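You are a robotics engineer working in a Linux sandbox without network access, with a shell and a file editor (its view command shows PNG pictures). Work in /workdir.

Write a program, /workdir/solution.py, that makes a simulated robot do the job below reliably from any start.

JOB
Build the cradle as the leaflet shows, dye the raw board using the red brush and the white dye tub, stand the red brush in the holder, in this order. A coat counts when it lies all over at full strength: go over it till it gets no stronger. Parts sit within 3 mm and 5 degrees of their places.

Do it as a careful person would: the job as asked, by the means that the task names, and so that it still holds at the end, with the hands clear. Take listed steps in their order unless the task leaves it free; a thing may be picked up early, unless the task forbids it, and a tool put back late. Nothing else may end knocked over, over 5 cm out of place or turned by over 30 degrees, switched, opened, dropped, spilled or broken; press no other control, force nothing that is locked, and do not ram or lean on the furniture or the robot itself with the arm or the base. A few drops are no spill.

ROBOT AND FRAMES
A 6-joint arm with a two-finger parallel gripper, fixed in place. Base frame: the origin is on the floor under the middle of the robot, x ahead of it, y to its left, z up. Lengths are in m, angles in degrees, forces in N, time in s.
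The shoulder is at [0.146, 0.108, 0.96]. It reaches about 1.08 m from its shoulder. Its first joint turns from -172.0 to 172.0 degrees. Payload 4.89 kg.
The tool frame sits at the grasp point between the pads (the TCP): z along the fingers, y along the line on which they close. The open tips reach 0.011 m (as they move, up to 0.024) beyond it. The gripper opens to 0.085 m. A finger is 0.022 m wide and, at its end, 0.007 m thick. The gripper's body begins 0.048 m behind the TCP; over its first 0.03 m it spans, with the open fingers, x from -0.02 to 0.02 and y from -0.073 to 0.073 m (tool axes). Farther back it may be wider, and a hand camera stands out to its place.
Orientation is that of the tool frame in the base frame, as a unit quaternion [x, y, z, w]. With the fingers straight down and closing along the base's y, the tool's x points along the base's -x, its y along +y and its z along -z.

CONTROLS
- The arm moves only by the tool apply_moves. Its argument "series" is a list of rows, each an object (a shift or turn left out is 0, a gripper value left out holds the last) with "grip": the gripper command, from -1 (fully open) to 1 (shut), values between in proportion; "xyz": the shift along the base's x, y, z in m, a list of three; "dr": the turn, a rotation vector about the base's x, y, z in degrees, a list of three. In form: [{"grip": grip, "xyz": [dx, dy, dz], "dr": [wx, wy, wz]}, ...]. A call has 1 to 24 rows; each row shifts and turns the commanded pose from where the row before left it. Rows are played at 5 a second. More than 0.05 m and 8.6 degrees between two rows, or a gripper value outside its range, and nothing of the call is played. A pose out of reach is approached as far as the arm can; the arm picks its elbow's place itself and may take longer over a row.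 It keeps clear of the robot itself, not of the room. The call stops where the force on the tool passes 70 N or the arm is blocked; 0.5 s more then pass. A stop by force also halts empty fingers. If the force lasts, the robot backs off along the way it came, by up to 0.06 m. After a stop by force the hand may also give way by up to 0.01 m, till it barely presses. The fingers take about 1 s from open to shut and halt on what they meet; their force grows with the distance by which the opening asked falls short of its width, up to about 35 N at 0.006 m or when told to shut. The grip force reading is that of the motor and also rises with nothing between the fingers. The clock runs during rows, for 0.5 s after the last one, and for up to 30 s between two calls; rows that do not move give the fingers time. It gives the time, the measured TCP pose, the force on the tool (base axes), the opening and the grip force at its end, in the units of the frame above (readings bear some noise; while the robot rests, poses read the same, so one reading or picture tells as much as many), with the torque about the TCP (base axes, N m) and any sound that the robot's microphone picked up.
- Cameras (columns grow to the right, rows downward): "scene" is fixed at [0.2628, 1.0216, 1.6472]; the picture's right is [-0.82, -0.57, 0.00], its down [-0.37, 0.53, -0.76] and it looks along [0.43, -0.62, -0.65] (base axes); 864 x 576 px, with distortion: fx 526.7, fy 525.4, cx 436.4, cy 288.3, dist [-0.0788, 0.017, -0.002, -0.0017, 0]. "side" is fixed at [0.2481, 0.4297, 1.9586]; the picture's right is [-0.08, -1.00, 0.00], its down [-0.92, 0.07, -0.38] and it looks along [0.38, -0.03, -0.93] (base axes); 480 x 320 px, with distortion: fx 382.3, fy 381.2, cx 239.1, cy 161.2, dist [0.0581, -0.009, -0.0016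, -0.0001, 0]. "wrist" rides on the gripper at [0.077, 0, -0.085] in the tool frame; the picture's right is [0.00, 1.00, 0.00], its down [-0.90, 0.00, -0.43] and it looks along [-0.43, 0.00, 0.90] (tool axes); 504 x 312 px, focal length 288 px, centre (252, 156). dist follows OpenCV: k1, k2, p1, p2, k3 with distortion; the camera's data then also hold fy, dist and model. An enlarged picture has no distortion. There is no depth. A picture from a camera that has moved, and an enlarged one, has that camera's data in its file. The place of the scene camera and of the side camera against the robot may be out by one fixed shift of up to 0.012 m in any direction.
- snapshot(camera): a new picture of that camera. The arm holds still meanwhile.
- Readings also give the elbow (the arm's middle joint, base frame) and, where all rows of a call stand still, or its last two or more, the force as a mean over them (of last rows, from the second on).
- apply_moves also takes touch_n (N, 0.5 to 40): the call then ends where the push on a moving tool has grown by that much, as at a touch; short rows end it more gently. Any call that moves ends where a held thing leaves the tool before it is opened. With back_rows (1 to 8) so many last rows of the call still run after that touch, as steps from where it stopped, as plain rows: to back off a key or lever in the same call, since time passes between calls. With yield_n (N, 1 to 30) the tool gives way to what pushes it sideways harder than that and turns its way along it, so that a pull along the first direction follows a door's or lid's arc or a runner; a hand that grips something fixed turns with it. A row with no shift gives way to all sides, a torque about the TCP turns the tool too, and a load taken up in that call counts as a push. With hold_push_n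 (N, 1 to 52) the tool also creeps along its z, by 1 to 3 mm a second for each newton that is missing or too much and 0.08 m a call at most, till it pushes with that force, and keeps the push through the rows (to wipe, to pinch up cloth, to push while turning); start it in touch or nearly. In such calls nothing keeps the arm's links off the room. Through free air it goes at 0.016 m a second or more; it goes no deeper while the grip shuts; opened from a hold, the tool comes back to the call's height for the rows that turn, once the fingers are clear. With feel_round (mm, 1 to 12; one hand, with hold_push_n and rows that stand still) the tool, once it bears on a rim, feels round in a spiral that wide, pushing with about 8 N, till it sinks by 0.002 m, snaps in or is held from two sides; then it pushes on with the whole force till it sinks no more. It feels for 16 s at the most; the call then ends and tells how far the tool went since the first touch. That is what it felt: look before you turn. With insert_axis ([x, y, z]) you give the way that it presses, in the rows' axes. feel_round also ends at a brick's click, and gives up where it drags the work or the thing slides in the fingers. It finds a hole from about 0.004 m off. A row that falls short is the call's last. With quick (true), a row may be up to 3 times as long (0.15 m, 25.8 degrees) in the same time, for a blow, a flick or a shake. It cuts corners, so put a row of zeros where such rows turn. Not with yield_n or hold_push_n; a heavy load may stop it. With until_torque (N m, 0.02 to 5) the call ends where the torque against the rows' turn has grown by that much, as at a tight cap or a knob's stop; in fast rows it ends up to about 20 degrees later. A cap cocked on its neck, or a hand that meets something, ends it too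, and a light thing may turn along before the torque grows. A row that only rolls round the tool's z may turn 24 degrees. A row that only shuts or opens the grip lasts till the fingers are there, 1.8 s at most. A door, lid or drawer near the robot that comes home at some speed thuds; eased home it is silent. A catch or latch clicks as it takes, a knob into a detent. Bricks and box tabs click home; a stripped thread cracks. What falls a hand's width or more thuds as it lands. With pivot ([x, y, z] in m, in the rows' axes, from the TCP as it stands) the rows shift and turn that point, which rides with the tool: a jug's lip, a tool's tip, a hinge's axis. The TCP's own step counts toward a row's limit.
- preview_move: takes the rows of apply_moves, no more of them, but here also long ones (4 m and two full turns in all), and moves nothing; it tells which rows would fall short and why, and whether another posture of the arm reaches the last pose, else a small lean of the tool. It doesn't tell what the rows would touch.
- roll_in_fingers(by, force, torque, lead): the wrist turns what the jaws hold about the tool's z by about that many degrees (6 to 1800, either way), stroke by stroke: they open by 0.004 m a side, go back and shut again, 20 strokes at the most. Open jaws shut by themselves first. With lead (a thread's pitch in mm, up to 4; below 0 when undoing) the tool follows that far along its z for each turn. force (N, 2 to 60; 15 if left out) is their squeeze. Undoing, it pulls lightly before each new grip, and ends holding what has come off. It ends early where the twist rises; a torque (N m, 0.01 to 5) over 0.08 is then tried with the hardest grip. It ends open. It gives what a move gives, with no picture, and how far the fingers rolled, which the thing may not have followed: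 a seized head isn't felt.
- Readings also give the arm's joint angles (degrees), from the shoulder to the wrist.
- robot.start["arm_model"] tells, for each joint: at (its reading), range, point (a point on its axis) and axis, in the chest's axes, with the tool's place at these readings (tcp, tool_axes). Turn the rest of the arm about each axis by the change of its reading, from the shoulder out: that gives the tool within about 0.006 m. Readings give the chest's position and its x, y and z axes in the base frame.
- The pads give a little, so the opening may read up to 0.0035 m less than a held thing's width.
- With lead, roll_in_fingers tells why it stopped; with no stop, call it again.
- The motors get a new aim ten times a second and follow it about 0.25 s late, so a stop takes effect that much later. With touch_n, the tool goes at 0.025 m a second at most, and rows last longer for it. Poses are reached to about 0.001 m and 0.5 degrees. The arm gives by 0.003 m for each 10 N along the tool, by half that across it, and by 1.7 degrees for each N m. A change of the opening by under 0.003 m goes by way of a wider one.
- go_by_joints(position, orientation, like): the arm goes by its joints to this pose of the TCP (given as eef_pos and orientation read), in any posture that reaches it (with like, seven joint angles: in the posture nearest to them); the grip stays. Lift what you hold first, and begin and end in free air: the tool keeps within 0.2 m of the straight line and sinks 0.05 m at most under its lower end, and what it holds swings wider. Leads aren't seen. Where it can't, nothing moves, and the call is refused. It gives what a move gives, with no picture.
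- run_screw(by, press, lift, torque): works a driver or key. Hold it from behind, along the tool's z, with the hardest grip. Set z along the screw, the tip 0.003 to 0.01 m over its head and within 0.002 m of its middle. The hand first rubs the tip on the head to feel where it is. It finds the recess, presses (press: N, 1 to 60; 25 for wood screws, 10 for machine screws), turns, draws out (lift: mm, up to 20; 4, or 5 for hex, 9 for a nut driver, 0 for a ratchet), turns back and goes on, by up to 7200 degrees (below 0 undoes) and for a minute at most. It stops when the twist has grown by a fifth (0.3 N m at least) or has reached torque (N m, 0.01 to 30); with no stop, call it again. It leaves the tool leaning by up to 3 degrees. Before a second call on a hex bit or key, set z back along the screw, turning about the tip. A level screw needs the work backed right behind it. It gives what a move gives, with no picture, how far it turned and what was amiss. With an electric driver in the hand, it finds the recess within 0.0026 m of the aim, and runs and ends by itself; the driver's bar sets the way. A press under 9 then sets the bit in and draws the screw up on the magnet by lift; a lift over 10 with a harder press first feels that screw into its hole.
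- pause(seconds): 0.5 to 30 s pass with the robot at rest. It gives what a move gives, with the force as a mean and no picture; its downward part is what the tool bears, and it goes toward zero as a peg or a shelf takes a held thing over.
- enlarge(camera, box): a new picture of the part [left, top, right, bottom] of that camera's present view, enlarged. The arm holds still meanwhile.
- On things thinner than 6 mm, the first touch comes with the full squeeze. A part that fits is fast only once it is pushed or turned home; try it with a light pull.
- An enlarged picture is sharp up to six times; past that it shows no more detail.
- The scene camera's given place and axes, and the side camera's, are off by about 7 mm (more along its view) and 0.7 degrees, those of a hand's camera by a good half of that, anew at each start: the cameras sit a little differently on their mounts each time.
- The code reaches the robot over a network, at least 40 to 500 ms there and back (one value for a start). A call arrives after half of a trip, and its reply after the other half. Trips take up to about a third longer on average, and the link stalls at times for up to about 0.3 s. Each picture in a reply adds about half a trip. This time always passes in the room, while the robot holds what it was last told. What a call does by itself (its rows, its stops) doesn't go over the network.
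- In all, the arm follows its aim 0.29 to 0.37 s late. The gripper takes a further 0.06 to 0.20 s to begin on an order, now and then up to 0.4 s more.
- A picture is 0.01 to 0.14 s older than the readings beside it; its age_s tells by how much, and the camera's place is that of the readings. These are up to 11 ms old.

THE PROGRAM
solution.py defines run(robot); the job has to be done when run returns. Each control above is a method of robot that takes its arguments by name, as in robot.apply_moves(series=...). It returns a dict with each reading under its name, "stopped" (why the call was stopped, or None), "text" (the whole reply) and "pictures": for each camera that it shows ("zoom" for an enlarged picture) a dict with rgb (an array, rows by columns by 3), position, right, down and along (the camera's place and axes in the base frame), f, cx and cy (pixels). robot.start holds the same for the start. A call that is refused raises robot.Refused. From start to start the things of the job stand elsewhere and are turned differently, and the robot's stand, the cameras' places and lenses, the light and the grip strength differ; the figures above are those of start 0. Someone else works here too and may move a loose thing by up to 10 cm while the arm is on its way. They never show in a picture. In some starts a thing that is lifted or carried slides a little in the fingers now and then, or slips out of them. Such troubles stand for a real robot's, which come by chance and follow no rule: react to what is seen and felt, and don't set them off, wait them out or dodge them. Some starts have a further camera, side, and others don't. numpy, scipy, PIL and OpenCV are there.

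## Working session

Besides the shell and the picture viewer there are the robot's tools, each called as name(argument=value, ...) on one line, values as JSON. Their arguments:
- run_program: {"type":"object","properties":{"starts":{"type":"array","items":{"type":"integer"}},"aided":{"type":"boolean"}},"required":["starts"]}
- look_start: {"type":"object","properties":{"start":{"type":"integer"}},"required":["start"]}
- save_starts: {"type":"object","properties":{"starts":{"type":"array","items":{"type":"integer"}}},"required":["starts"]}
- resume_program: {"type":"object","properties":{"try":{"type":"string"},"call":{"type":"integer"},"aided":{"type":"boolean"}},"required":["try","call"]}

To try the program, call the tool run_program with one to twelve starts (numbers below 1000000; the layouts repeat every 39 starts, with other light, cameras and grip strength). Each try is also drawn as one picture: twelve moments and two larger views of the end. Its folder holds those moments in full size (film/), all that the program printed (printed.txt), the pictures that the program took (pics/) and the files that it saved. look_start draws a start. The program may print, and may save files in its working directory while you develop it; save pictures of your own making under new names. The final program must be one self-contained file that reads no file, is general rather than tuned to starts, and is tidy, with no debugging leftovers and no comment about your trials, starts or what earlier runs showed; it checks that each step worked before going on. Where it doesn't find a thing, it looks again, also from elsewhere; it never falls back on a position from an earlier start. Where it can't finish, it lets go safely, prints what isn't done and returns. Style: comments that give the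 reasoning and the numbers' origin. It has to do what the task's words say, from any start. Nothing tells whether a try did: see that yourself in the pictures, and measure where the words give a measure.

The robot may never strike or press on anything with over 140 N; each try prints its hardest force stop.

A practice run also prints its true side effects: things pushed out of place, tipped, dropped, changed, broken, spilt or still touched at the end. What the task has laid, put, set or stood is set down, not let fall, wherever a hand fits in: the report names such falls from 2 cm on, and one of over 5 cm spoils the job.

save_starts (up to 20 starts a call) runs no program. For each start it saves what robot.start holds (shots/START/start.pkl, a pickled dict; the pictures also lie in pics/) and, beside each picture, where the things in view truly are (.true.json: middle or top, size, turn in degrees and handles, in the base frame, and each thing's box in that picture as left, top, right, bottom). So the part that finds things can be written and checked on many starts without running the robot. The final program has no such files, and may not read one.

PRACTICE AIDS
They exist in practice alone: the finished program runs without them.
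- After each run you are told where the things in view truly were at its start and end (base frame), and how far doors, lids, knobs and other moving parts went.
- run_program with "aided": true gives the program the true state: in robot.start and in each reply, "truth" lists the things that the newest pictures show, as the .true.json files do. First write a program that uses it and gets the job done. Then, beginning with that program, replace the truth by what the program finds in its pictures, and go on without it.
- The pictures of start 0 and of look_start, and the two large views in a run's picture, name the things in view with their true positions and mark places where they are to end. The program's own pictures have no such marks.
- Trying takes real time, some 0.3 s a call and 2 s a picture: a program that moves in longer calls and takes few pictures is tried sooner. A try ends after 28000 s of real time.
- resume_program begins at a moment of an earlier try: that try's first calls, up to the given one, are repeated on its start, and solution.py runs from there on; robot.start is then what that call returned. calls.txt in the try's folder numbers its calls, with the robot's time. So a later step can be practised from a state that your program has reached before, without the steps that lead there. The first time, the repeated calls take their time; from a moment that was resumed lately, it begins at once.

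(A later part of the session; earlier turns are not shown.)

View /workdir/dev/s.png

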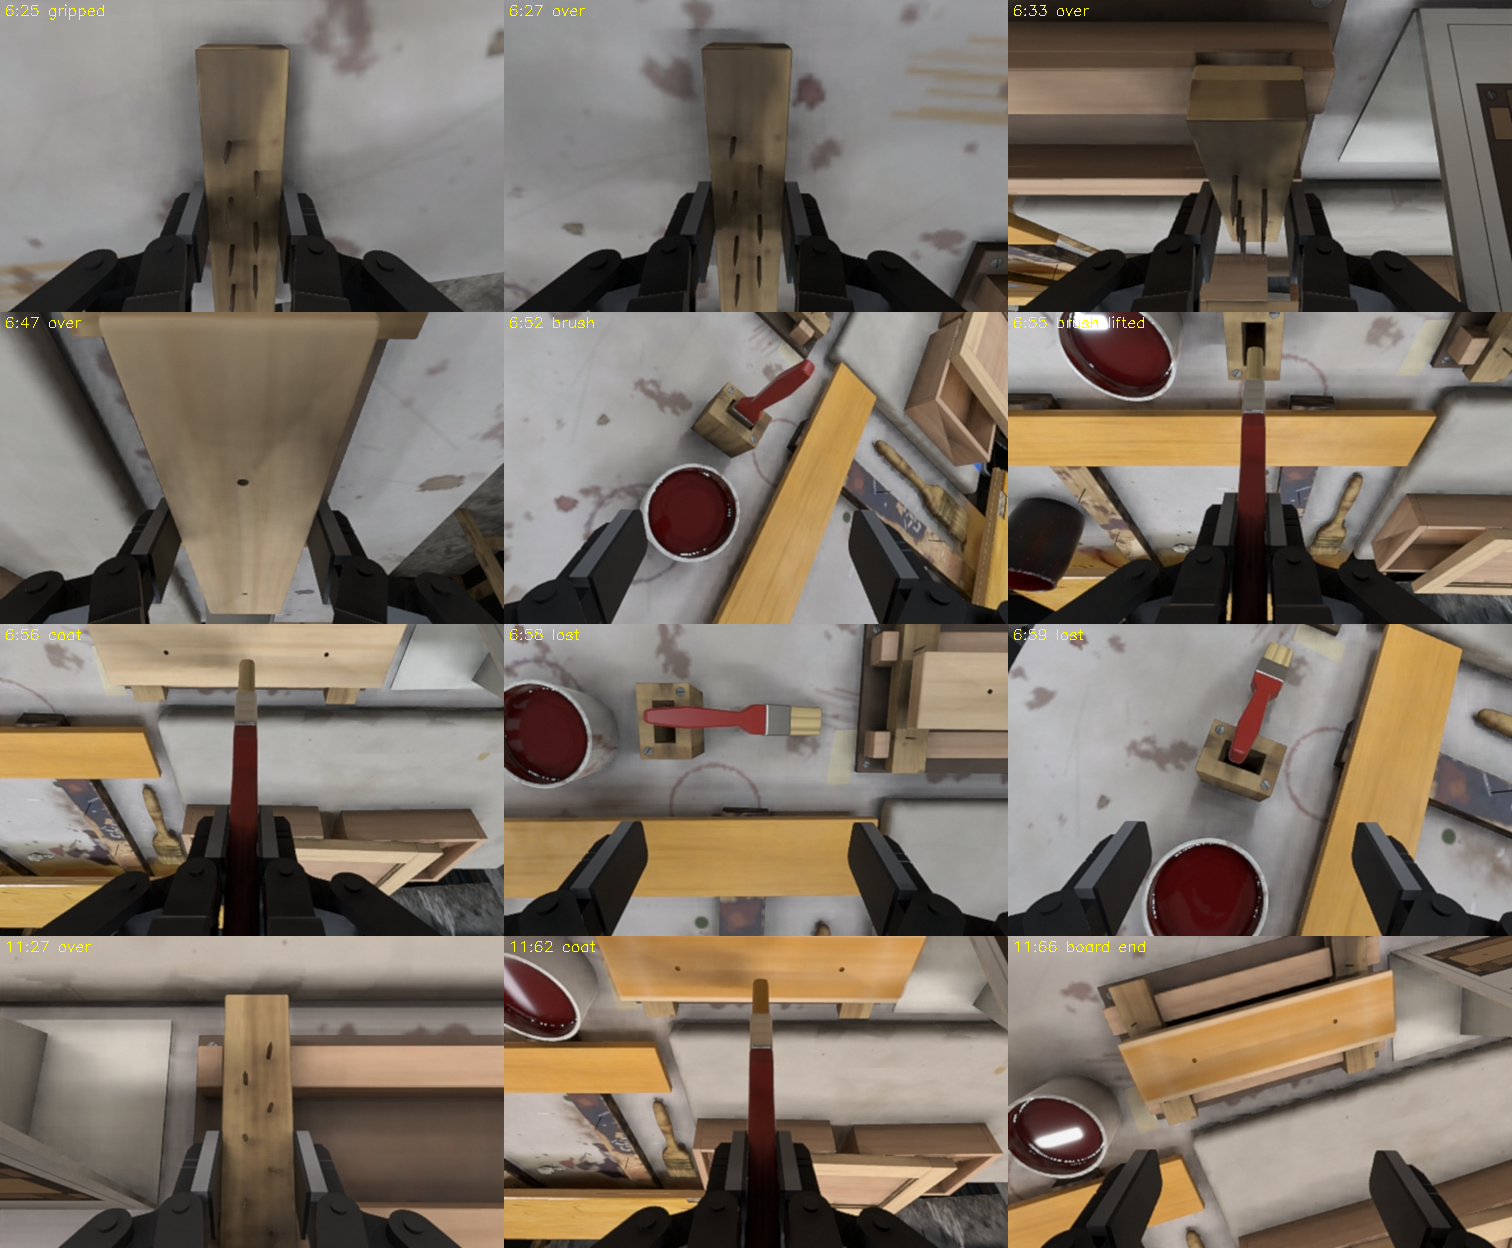

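```bash
cd /workdir; ls; ls dev dev/src; cat dev/src/10_geometry.py dev/src/20_shapes.py
```

```text
dev
pics
runs
shots
solution.py
start0
dev:
ba.py
base0.py
base1.py
build.py
coat.py
cols.py
lf.py
lg.py
m0.png
m12.png
m18.png
m2.py
m6.png
meas.py
mont.py
pr.sh
s.png
s2.png
sheet.py
src
tplan.py

dev/src:
10_geometry.py
20_shapes.py
30_arm.py
40_plan.py
90_aided.py
91_track.py
92_wander.py
import functools
import itertools

import cv2
import numpy as np
from scipy.spatial.transform import Rotation

MM = 0.001
inv = np.linalg.inv


class Trouble(Exception):
    """A step did not work; the text says which and how."""


class Lost(Trouble):
    """The thing that was held is no longer in the fingers."""


# ---------------------------------------------------------------- geometry
# A pose is a 4 x 4 matrix. A box is the 4 x 4 matrix that maps the cube [-1, 1]^3 onto it,
# so that `pose @ boxes` moves boxes.

def pose(position=(0, 0, 0), turn=(0, 0, 0)):
    """Pose from a position and a rotation vector in degrees."""
    result = np.eye(4)
    result[:3, :3] = Rotation.from_rotvec(turn, degrees=True).as_matrix()
    result[:3, 3] = position
    return result


def flat(position, yaw):
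    return pose(position, (0, 0, yaw))


def raised(frame, height):
    return pose((0, 0, height)) @ frame


def apply(frame, points):
    return np.asarray(points) @ frame[:3, :3].T + frame[:3, 3]


def turn_of(frame):
    return Rotation.from_matrix(frame[:3, :3]).as_rotvec(degrees=True)


def yaw_of(frame):
    return np.degrees(np.arctan2(frame[1, 0], frame[0, 0]))


def wrap(angle):
    return (angle + 180) % 360 - 180


def unit(vectors):
    return vectors / np.maximum(np.linalg.norm(vectors, axis=-1, keepdims=True), 1e-12)


def boxes(*spans):
    """Boxes from spans (x0, x1, y0, y1, z0, z1) in mm."""
    spans = np.reshape(spans, (-1, 3, 2)) * MM
    result = np.tile(np.eye(4), (len(spans), 1, 1))
    result[:, range(3), range(3)] = abs(spans[:, :, 1] - spans[:, :, 0]) / 2
    result[:, :3, 3] = spans.mean(axis=2)
    return result


def gaps(these, those):
    """For each of these boxes a lower bound of its distance to all of those (separating axes)."""
    apart = those[None, :, :3, 3] - these[:, None, :3, 3]
    extent = abs(these[:, :3, :3]).sum(2)[:, None] + abs(those[:, :3, :3]).sum(2)[None]
    gap = (abs(apart) - extent).max(2)
    i, j = np.nonzero(gap < 0.04)  # farther pairs need no closer test
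    a, b = these[i, :3, :3], those[j, :3, :3]
    edges_a, edges_b = a.transpose(0, 2, 1), b.transpose(0, 2, 1)
    crossed = np.cross(edges_a[:, :, None], edges_b[:, None]).reshape(-1, 9, 3)
    axes = unit(np.concatenate([edges_a, edges_b, crossed], axis=1))
    along = abs(axes @ apart[i, j, :, None])[..., 0] - abs(axes @ a).sum(2) - abs(axes @ b).sum(2)
    along[np.linalg.norm(axes, axis=2) < 0.5] = -np.inf  # parallel edges give no axis
    gap[i, j] = np.maximum(gap[i, j], along.max(1))
    return gap.min(1)


# ---------------------------------------------------------------- the things
def inside(points, solid):
    local = np.einsum("bij,nj->nbi", inv(solid)[:, :3], np.column_stack([points, np.ones(len(points))]))
    return (abs(local) < 1).all(2).any(1)


def edges_of(solid, spacing):
    """Points on the outer edges of a union of boxes, with the normals of the two faces at each."""
    found = []
    for box, along, a, b in itertools.product(solid, range(3), (-1, 1), (-1, 1)):
        half, first, second = (box[:3, (along + k) % 3] for k in range(3))
        count = max(int(2 * np.linalg.norm(half) / spacing), 1)
        for s in (np.arange(count) + 0.5) * 2 / count - 1:
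            found.append([box[:3, 3] + s * half + a * first + b * second,
                          unit(a * first), unit(b * second)])
    point, one, other = np.transpose(found, (1, 0, 2))
    seam = inside(point + 1e-4 * (one - other), solid) | inside(point + 1e-4 * (other - one), solid)
    return np.array(found)[~seam]


class Shape:
    """A kind of thing: origin in the middle of its foot, x along it, z up; spans in mm."""

    def __init__(self, name, spans, extras=(), spacing=0.004):
        self.name = name
        self.solid = boxes(*spans)
        self.hull = boxes(*spans, *extras)  # with pins and nails, which are too thin to outline
        self.edges = edges_of(self.solid, spacing)
        reach = abs(self.solid[:, :3, :3]).sum(2) + abs(self.solid[:, :3, 3])
        self.size = reach.max(0) * (2, 2, 1)


def mirrored(*spans):
    return [(side * x0, side * x1, *rest) for x0, x1, *rest in spans for side in (-1, 1)]


PLATE = Shape("plate", [(-129.5, 129.5, -71.5, 71.5, 0, 9)],
              mirrored((56, 64, 38, 46, 9, 23), (56, 64, -46, -38, 9, 23)))
BEARER = Shape("bearer", [(-125, 125, -12, 12, 0, 16), (-78.5, 78.5, -12, 12, 16, 24)]
               + mirrored((111, 125, -12, 12, 16, 24)))
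BAR = Shape("nail bar", [(-68, 68, -15, 15, 5, 19), (-29, 29, -15, 15, 0, 5)]
            + mirrored((55, 68, -15, 15, 0, 5)), [(-38, 38, -7, 7, 19, 36)], spacing=0.003)
BOARD = Shape("board", [(-112, 112, -28, 28, 0, 17)])
HOLDER = Shape("holder", [(-29.5, 29.5, -20.5, 20.5, 0, 60)], spacing=0.003)
BRUSH = Shape("brush", [(-82.5, -10, -13, 13, 0, 12), (-10, 82.5, -8, 8, 0, 12)])
TUB = Shape("tub", [(-44, 44, -18, 18, 0, 56), (-18, 18, -44, 44, 0, 56), (-35, 35, -35, 35, 0, 56)])
LEAFLET = Shape("leaflet", [(-210, 210, -121, 0, 0, 3)])
LEAFLET.hull = np.concatenate([LEAFLET.hull, pose(turn=(15, 0, 0)) @ boxes((-210, 210, -60, 0, 0, 306))])


class Thing:
    def __init__(self, shape, frame):
        self.shape, self.frame = shape, frame

    @property
    def place(self):
        return self.frame[:3, 3]
```

```bash
cd /workdir; cat dev/src/30_arm.py dev/src/40_plan.py
```

```text
# ---------------------------------------------------------------- the arm
DOWN = pose(turn=(0, 180, 0))  # fingers down, closing along y, camera on the robot's side
WIDE_OPEN = 0.085
ROW_SHIFT, ROW_TURN = 0.04, 7.5  # per row, under the limits of 0.05 m and 8.6 degrees


def fingertip(opening):
    """How far the tips reach past the TCP: they swing on links 57 mm long, from 11 to 24 mm."""
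    link = 0.05715
    return 0.024 - link + np.sqrt(link ** 2 - (opening / 2 - 0.0055) ** 2)


def hand_boxes(opening):
    """The hand's outline in the tool frame, from the figures given and from pictures of it."""
    half, tip = opening / 2 / MM, fingertip(opening) / MM
    spans = [(-20, 20, -45, 45, -100, -48), (-40, 40, -40, 40, -300, -78),  # palm, body and wrist
             (-57, 99, -15, 15, -135, -82)]  # camera, its strut and the plug opposite
    # Each finger hangs on a slanting link, 16 mm thick, from its heel up to the knuckle.
    heel, knuckle = np.array([half + 25, tip - 51]), np.array([57 + 0.17 * half, -63 - 0.55 * half])
    slant = np.degrees(np.arctan2(knuckle[0] - heel[0], heel[1] - knuckle[1]))
    length = np.linalg.norm(knuckle - heel)
    side = np.concatenate([
        boxes((-11, 11, half, half + 14, tip - 42, tip), (-19, 19, half, half + 22, -50, tip - 42),
              (-15, 15, 0, knuckle[0] + 6, -100, knuckle[1])),
        pose((0, *heel * MM), (slant, 0, 0)) @ boxes((-15, 15, -8, 8, -length - 6, 6))])
    return np.concatenate([boxes(*spans), side, flat((0, 0, 0), 180) @ side])


class Arm:
    """Moves the tool through poses.

    The tool drifts a few millimetres off its commanded pose as it travels, but its reading is true.
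    So every move starts from the reading, and fine work goes in short steps that each correct the last.
    """

    def __init__(self, robot):
        self.robot = robot
        self.reading = robot.start
        model = robot.start["arm_model"]
        point, axis = np.array(model["point"]), np.array(model["axis"])

        def link(a, b):
            return np.linalg.norm(np.cross(point[b] - point[a], axis[1]))

        self.shoulder = point[0] + robot.start["chest position"]
        self.length = link(1, 3) + link(3, 4)
        self.side_offset = (point[5] - point[0]) @ axis[1]
        self.wrist_offset = (point[5] - point[6]) @ axis[5]
        self.hand_length = (model["tcp"] - point[5]) @ axis[6]
        self.roll_limit = model["range"][6][1]

    @property
    def tool(self):
        turn = Rotation.from_quat(self.reading["orientation"]).as_rotvec(degrees=True)
        return pose(self.reading["eef_pos"], turn)

    @property
    def opening(self):
        return self.reading["gripper_width"]

    @property
    def force(self):
        return np.array(self.reading["ft_force"])

    def posture(self, tools):
        """Shoulder heading, forearm end and wrist roll for tool poses, in closed form."""
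        centre = tools[:, :3, 3] - self.hand_length * tools[:, :3, 2] - self.shoulder
        distance = np.hypot(centre[:, 0], centre[:, 1])
        heading = (np.arctan2(centre[:, 1], centre[:, 0])
                   - np.arcsin(np.minimum(self.side_offset / distance, 1)))
        left = np.column_stack([-np.sin(heading), np.cos(heading), 0 * heading])
        outward = unit(np.cross(tools[:, :3, 2], left))
        forearm_end = centre - self.wrist_offset * outward - self.side_offset * left
        roll = np.arctan2((outward * tools[:, :3, 1]).sum(1), -(outward * tools[:, :3, 0]).sum(1))
        return np.degrees(heading), forearm_end, np.degrees(roll)

    def spare_reach(self, tools):
        """How much farther the arm could stretch at each pose; below 0 it does not get there."""
        _, forearm_end, roll = self.posture(np.reshape(tools, (-1, 4, 4)))
        spare = self.length - np.linalg.norm(forearm_end, axis=1)
        return np.where(abs(roll) < self.roll_limit - 4, spare, -1.0)

    def line(self, start, end, step=ROW_SHIFT):
        """Poses on a straight line, a row apart, turning the way that the last joint allows."""
        ends = np.array([start, end])
        heading, _, roll = self.posture(ends)
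        # The turn is split into a lean and a yaw; the yaw is unwrapped by the joint's angle.
        spin = Rotation.from_matrix((ends @ DOWN)[:, :3, :3])
        quat = spin.as_quat()
        yaw = np.degrees(2 * np.arctan2(quat[:, 2], quat[:, 3]))
        yaw = heading - roll + wrap(yaw - heading + roll)
        lean = (spin * Rotation.from_euler("z", -yaw[:, None], degrees=True)).as_rotvec(degrees=True)
        angle = abs(yaw[1] - yaw[0]) + np.linalg.norm(lean[1] - lean[0])
        shift = end[:3, 3] - start[:3, 3]
        rows = int(np.ceil(max(np.linalg.norm(shift) / step, angle / ROW_TURN, 1)))
        return [pose(start[:3, 3] + s * shift, lean[0] + s * (lean[1] - lean[0]))
                @ flat((0, 0, 0), yaw[0] + s * (yaw[1] - yaw[0])) @ DOWN
                for s in np.arange(1, rows + 1) / rows]

    def follow(self, path, **options):
        """Runs through the poses; returns why the robot stopped early, or None."""
        while len(path):
            stretch = [self.tool] + self.line(self.tool, path[0], 0.048) + list(path[1:])
            stretch, path = stretch[:25], stretch[25:]
            rows = [{"xyz": (b[:3, 3] - a[:3, 3]).tolist(), "dr": turn_of(b @ inv(a)).tolist()}
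                    for a, b in zip(stretch, stretch[1:])]
            self.reading = self.robot.apply_moves(series=rows, **options)
            if self.reading["stopped"]:
                return self.reading["stopped"]
        return None

    def straight(self, end, step=ROW_SHIFT, **options):
        return self.follow(self.line(self.tool, end, step), **options)

    def settle(self, target, within):
        """Corrects the pose till it is within that distance of the target; each move jitters by 0.4 mm."""
        for _ in range(6):
            off = inv(self.tool) @ target
            if np.linalg.norm(off[:3, 3]) < within and np.linalg.norm(turn_of(off)) < 0.25:
                break
            self.straight(target)

    def creep(self, target, step, touch):
        """Goes to the target in corrected steps; returns whether it touched something on the way."""
        return any(self.straight(waypoint, touch_n=touch) for waypoint in self.line(self.tool, target, step))

    def rest(self, rows=1):
        self.reading = self.robot.apply_moves(series=[{}] * rows)

    def grip(self, opening):
        """Sets the fingers to that opening; 0 shuts them with the full force."""
        command = float(np.clip(1 - 2 * opening / WIDE_OPEN, -1, 1))
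        self.reading = self.robot.apply_moves(series=[{"grip": command}])


# ---------------------------------------------------------------- planning
HOVER = 0.05  # the open hand comes in this far above a grasp: over the tallest part (36 mm)
LIFT = 0.022  # parts are carried low, so that one that slips has little way to fall
PLAY = 0.010  # the fingers come down this much wider than what they take
BENCH_GIVE = 0.010  # the bench's box lies this much too low, as the fingertips work 3 mm over it


def about_length(shape, angle):
    """A turn of a shape about its own long axis."""
    middle = pose((0, 0, shape.size[2] / 2))
    return middle @ pose(turn=(angle, 0, 0)) @ inv(middle)


class Grasp:
    """The tool's pose in a part's frame, the width between the pads, and what speaks against it."""

    def __init__(self, frame=None, width=0, cost=np.inf, roll=0):
        self.frame, self.width, self.cost, self.roll = frame, width, cost, roll


class Planner:
    """Chooses grasps, viewpoints and routes that the arm reaches and that touch nothing."""

    def __init__(self, arm, eye):
        self.arm, self.eye = arm, eye
        self.things = []
        self.bench = 0.0
        self.fixtures = boxes((0, 2000, -2000, 2000, 0, 1))

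    def obstacles(self, *without):
        return np.concatenate([self.fixtures] + [thing.frame @ thing.shape.hull
                                                 for thing in self.things if thing not in without])

    def room(self, tools, moving, obstacles):
        """Clearance at each tool pose, of the boxes that ride with it and of the forearm's end."""
        tools = np.reshape(tools, (-1, 4, 4))
        joint = np.tile(boxes((-65, 65) * 3), (len(tools), 1, 1))
        joint[:, :3, 3] = self.arm.posture(tools)[1] + self.arm.shoulder
        placed = np.concatenate([tools[:, None] @ moving, joint[:, None]], axis=1)
        return gaps(placed.reshape(-1, 4, 4), obstacles).reshape(len(tools), -1).min(1)

    def route(self, end, moving, obstacles, step):
        """Poses from here to `end`: the shortest of some detours that keeps clear."""
        start = self.arm.tool
        a, b = start[:3, 3], end[:3, 3]
        options = [[start, end]]
        for rise, back in itertools.product((0, 0.01, 0.02, 0.04, 0.07, 0.12, 0.2, 0.3), (0, 0.04, 0.1, 0.22)):
            z, x = max(a[2], b[2]) + rise, min(a[0], b[0]) - back
            for xa, xb in ((a[0] - back, b[0] - back), (x, x)):
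                for turned in (start, end):
                    up, over, above = start.copy(), turned.copy(), end.copy()
                    up[:3, 3], above[:3, 3] = (xa, a[1], z), (xb, b[1], z)
                    over[:3, 3] = (up if turned is end else above)[:3, 3]
                    options += [[start, up, above, end], [start, up, over, above, end]]
        options.sort(key=lambda way: 0.02 * len(way) + 3 * way[1][2, 3] + sum(
            np.linalg.norm(q[:3, 3] - p[:3, 3]) for p, q in zip(way, way[1:])))
        at_ends = self.room([start, end], moving, obstacles)
        reach = min(0.008, self.arm.spare_reach([start, end]).min() - MM)
        best_slack, best = -0.010, None
        for way in options:
            fine = np.array([t for p, q in zip(way, way[1:]) for t in self.arm.line(p, q, 0.015)])
            if self.arm.spare_reach(fine).min() < reach:
                continue
            # 16 mm cover the drift and a slide in the fingers; close to the ends less has to do.
            from_ends = np.linalg.norm(fine[:, None, :3, 3] - [a, b], axis=2)
            wanted = np.minimum((at_ends - MM + 0.1 * from_ends).min(1), 0.016)
            room = self.room(fine, moving, obstacles)
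            if (room - wanted).min() > best_slack and room.min() > min(0.002, at_ends.min() - MM):
                best_slack, best = (room - wanted).min(), way
            if best_slack >= 0:
                break
        if best is None:
            raise Trouble("found no clear route")
        # A still row at each corner lets the arm catch up with its aim.
        return [t for p, q in zip(best, best[1:]) for t in self.arm.line(p, q, step) + [q]]

    def viewpoint(self, target, distance, yaw, moving, tilt=(0, 0)):
        """A tool pose whose camera looks at `target`.

        The view is straight down (or tilted as asked) where the arm can; else it leans toward the robot.
        """
        ray = self.eye.mount[:3, :3] @ unit(np.array([0, -0.05, 1]))  # a little clear of the fingers
        upright = pose(turn=(0, np.degrees(np.arctan2(-ray[0], ray[2])), 0)) @ DOWN
        outward = unit((target - self.arm.shoulder) * (1, 1, 0))
        options = sorted(itertools.product(range(0, 51, 5), (0, -15, 15, -30, 30, -60, 60, -90, 90), (1, 1.25, 1.6)),
                         key=lambda o: o[0] + abs(o[1]) / 2 + 60 * (o[2] - 1))
        for lean, spin, farther in options:
            tool = (pose(target, lean * np.cross((0, 0, -1), outward)) @ pose(turn=(*tilt, 0))
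                    @ flat((0, 0, 0), yaw + spin) @ upright @ pose(-self.eye.mount[:3, 3] - ray * distance * farther))
            if self.arm.spare_reach(tool)[0] > 0.02 and self.room(tool, moving, self.obstacles())[0] > 0.025:
                return tool
        raise Trouble("found no place to look from")

    @functools.cache
    def grasps(self, shape):
        """For each of a part's four long faces: the width across it, grasps from that side, their costs."""
        families = []
        for face in range(4):
            width, height = shape.size[1:] if face % 2 == 0 else shape.size[:0:-1]
            offsets = np.linspace(-1, 1, 9) * shape.size[0] / 4
            if shape is BAR:  # between the bearers, or else past the nails
                offsets = np.linspace(-0.008, 0.008, 5) if face % 2 == 0 else np.array([-0.06, 0.06])
            if shape is BRUSH:  # on the thick of its handle
                offsets, width, height = np.linspace(0.025, 0.055, 4), min(width, 0.017), min(height, 0.017)
            tip = fingertip(width)
            toward = pose((0, 0, shape.size[2] / 2), (90 * face, 0, 0))
            frames, costs = [], []
            for side, lean in itertools.product((0, 180), range(-75, 76, 5)):
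                sin, cos = np.sin(np.radians(lean)), np.cos(np.radians(lean))
                turn = flat((0, 0, 0), side) @ pose(turn=(0, lean, 0)) @ DOWN
                # Either the pads' middle lies on the part's axis, or, for a part that lies on something,
                # their lowest corner stays 3 or 8 mm over its far face.
                lowest = tip * cos + 0.011 * abs(sin) - height / 2
                for above, past, cost in ((0.005 * cos, 0.005, 0), (lowest + 0.003, 0.014, 0.5), (lowest + 0.008, 0.014, 2)):
                    for offset in offsets:
                        frames.append(toward @ pose((offset - past * turn[0, 2], 0, above)) @ turn)
                        costs.append(cost + (abs(offset - 0.045) / 0.03 + (abs(lean) < 65) * 0.3 + (width > 0.015)
                                             if shape is BRUSH else abs(offset) / 0.03 + abs(lean) / 90))
            frames = np.array(frames)
            # A slide along the part shows only if the camera sees one of its cross edges.
            across = (abs(shape.edges[:, 1:] @ toward[:3, 1]).max(1) < 0.5) & (
                (shape.edges[:, 1:] @ toward[:3, 2]).max(1) > 0.5)
            seen = np.array([apply(camera, shape.edges[across, 0]) for camera in inv(frames @ self.eye.mount)])
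            in_view = ((seen[..., 1] > -0.44 * seen[..., 2]) & (seen[..., 1] < 0.3 * seen[..., 2])).any(1)
            hand = hand_boxes(width + PLAY)
            clear = gaps((frames[:, None] @ hand).reshape(-1, 4, 4), shape.hull).reshape(len(frames), -1).min(1)
            keep = clear > (0.003 if shape is not BRUSH else -0.001)
            families.append((width, frames[keep], (np.array(costs) + 4 * ~in_view)[keep]))
        return families

    def strain(self, tools, opening, obstacles, floor):
        """Cost of working at these poses: it grows as clearance or reach run short."""
        hand = hand_boxes(opening)
        placed = tools[:, None] @ hand
        lowest = (placed[..., 2, 3] - abs(placed[..., 2, :3]).sum(2)).min(1)
        reach = np.minimum(self.arm.spare_reach(tools), self.arm.spare_reach(raised(tools, HOVER)))
        cost = np.full(len(tools), np.inf)
        usable = (lowest > floor + 0.0015) & (reach > 0.003) & (tools[:, 2, 2] < -0.45)
        if usable.any():
            room = np.min([self.room(raised(tools[usable], up), hand, obstacles) for up in (0, HOVER)], axis=0)
            cost[usable] = np.where(room > MM, np.maximum(0.010 - room, 0) / 0.003, np.inf)
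        return cost + np.maximum(0.02 - reach, 0) / 0.006

    def ways_to_take(self, part, frame):
        """The grasps that are possible with the part at that pose, cheapest first.

        Beside the leaflet the knuckles need room, so the hand may come down rolled a few degrees
        about the part's length; the part turns flush with the pads as they shut.
        """
        found = []
        for (width, frames, costs), roll in itertools.product(self.grasps(part.shape), (0, -5, 5)):
            tools = frame @ about_length(part.shape, roll) @ frames
            total = costs + abs(roll) / 3 + self.strain(tools, width + PLAY, self.obstacles(part), self.bench)
            found += [Grasp(frames[i], width, total[i], roll) for i in np.nonzero(np.isfinite(total))[0]]
        return sorted(found, key=lambda grasp: grasp.cost)

    def best_for(self, part, grasps, goal, support=None):
        """The cheapest of the grasps once setting the part down at `goal` is counted in."""
        best = Grasp()
        floor = self.bench if support is None else support.place[2] + support.shape.size[2]
        for width in {grasp.width for grasp in grasps}:
            group = [grasp for grasp in grasps if grasp.width == width]
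            tools = goal @ np.array([grasp.frame for grasp in group])
            total = [grasp.cost for grasp in group] + self.strain(tools, width + PLAY, self.obstacles(part, support), floor)
            if total.min() < best.cost:
                chosen = group[np.argmin(total)]
                best = Grasp(chosen.frame, width, total.min(), chosen.roll)
        return best
```

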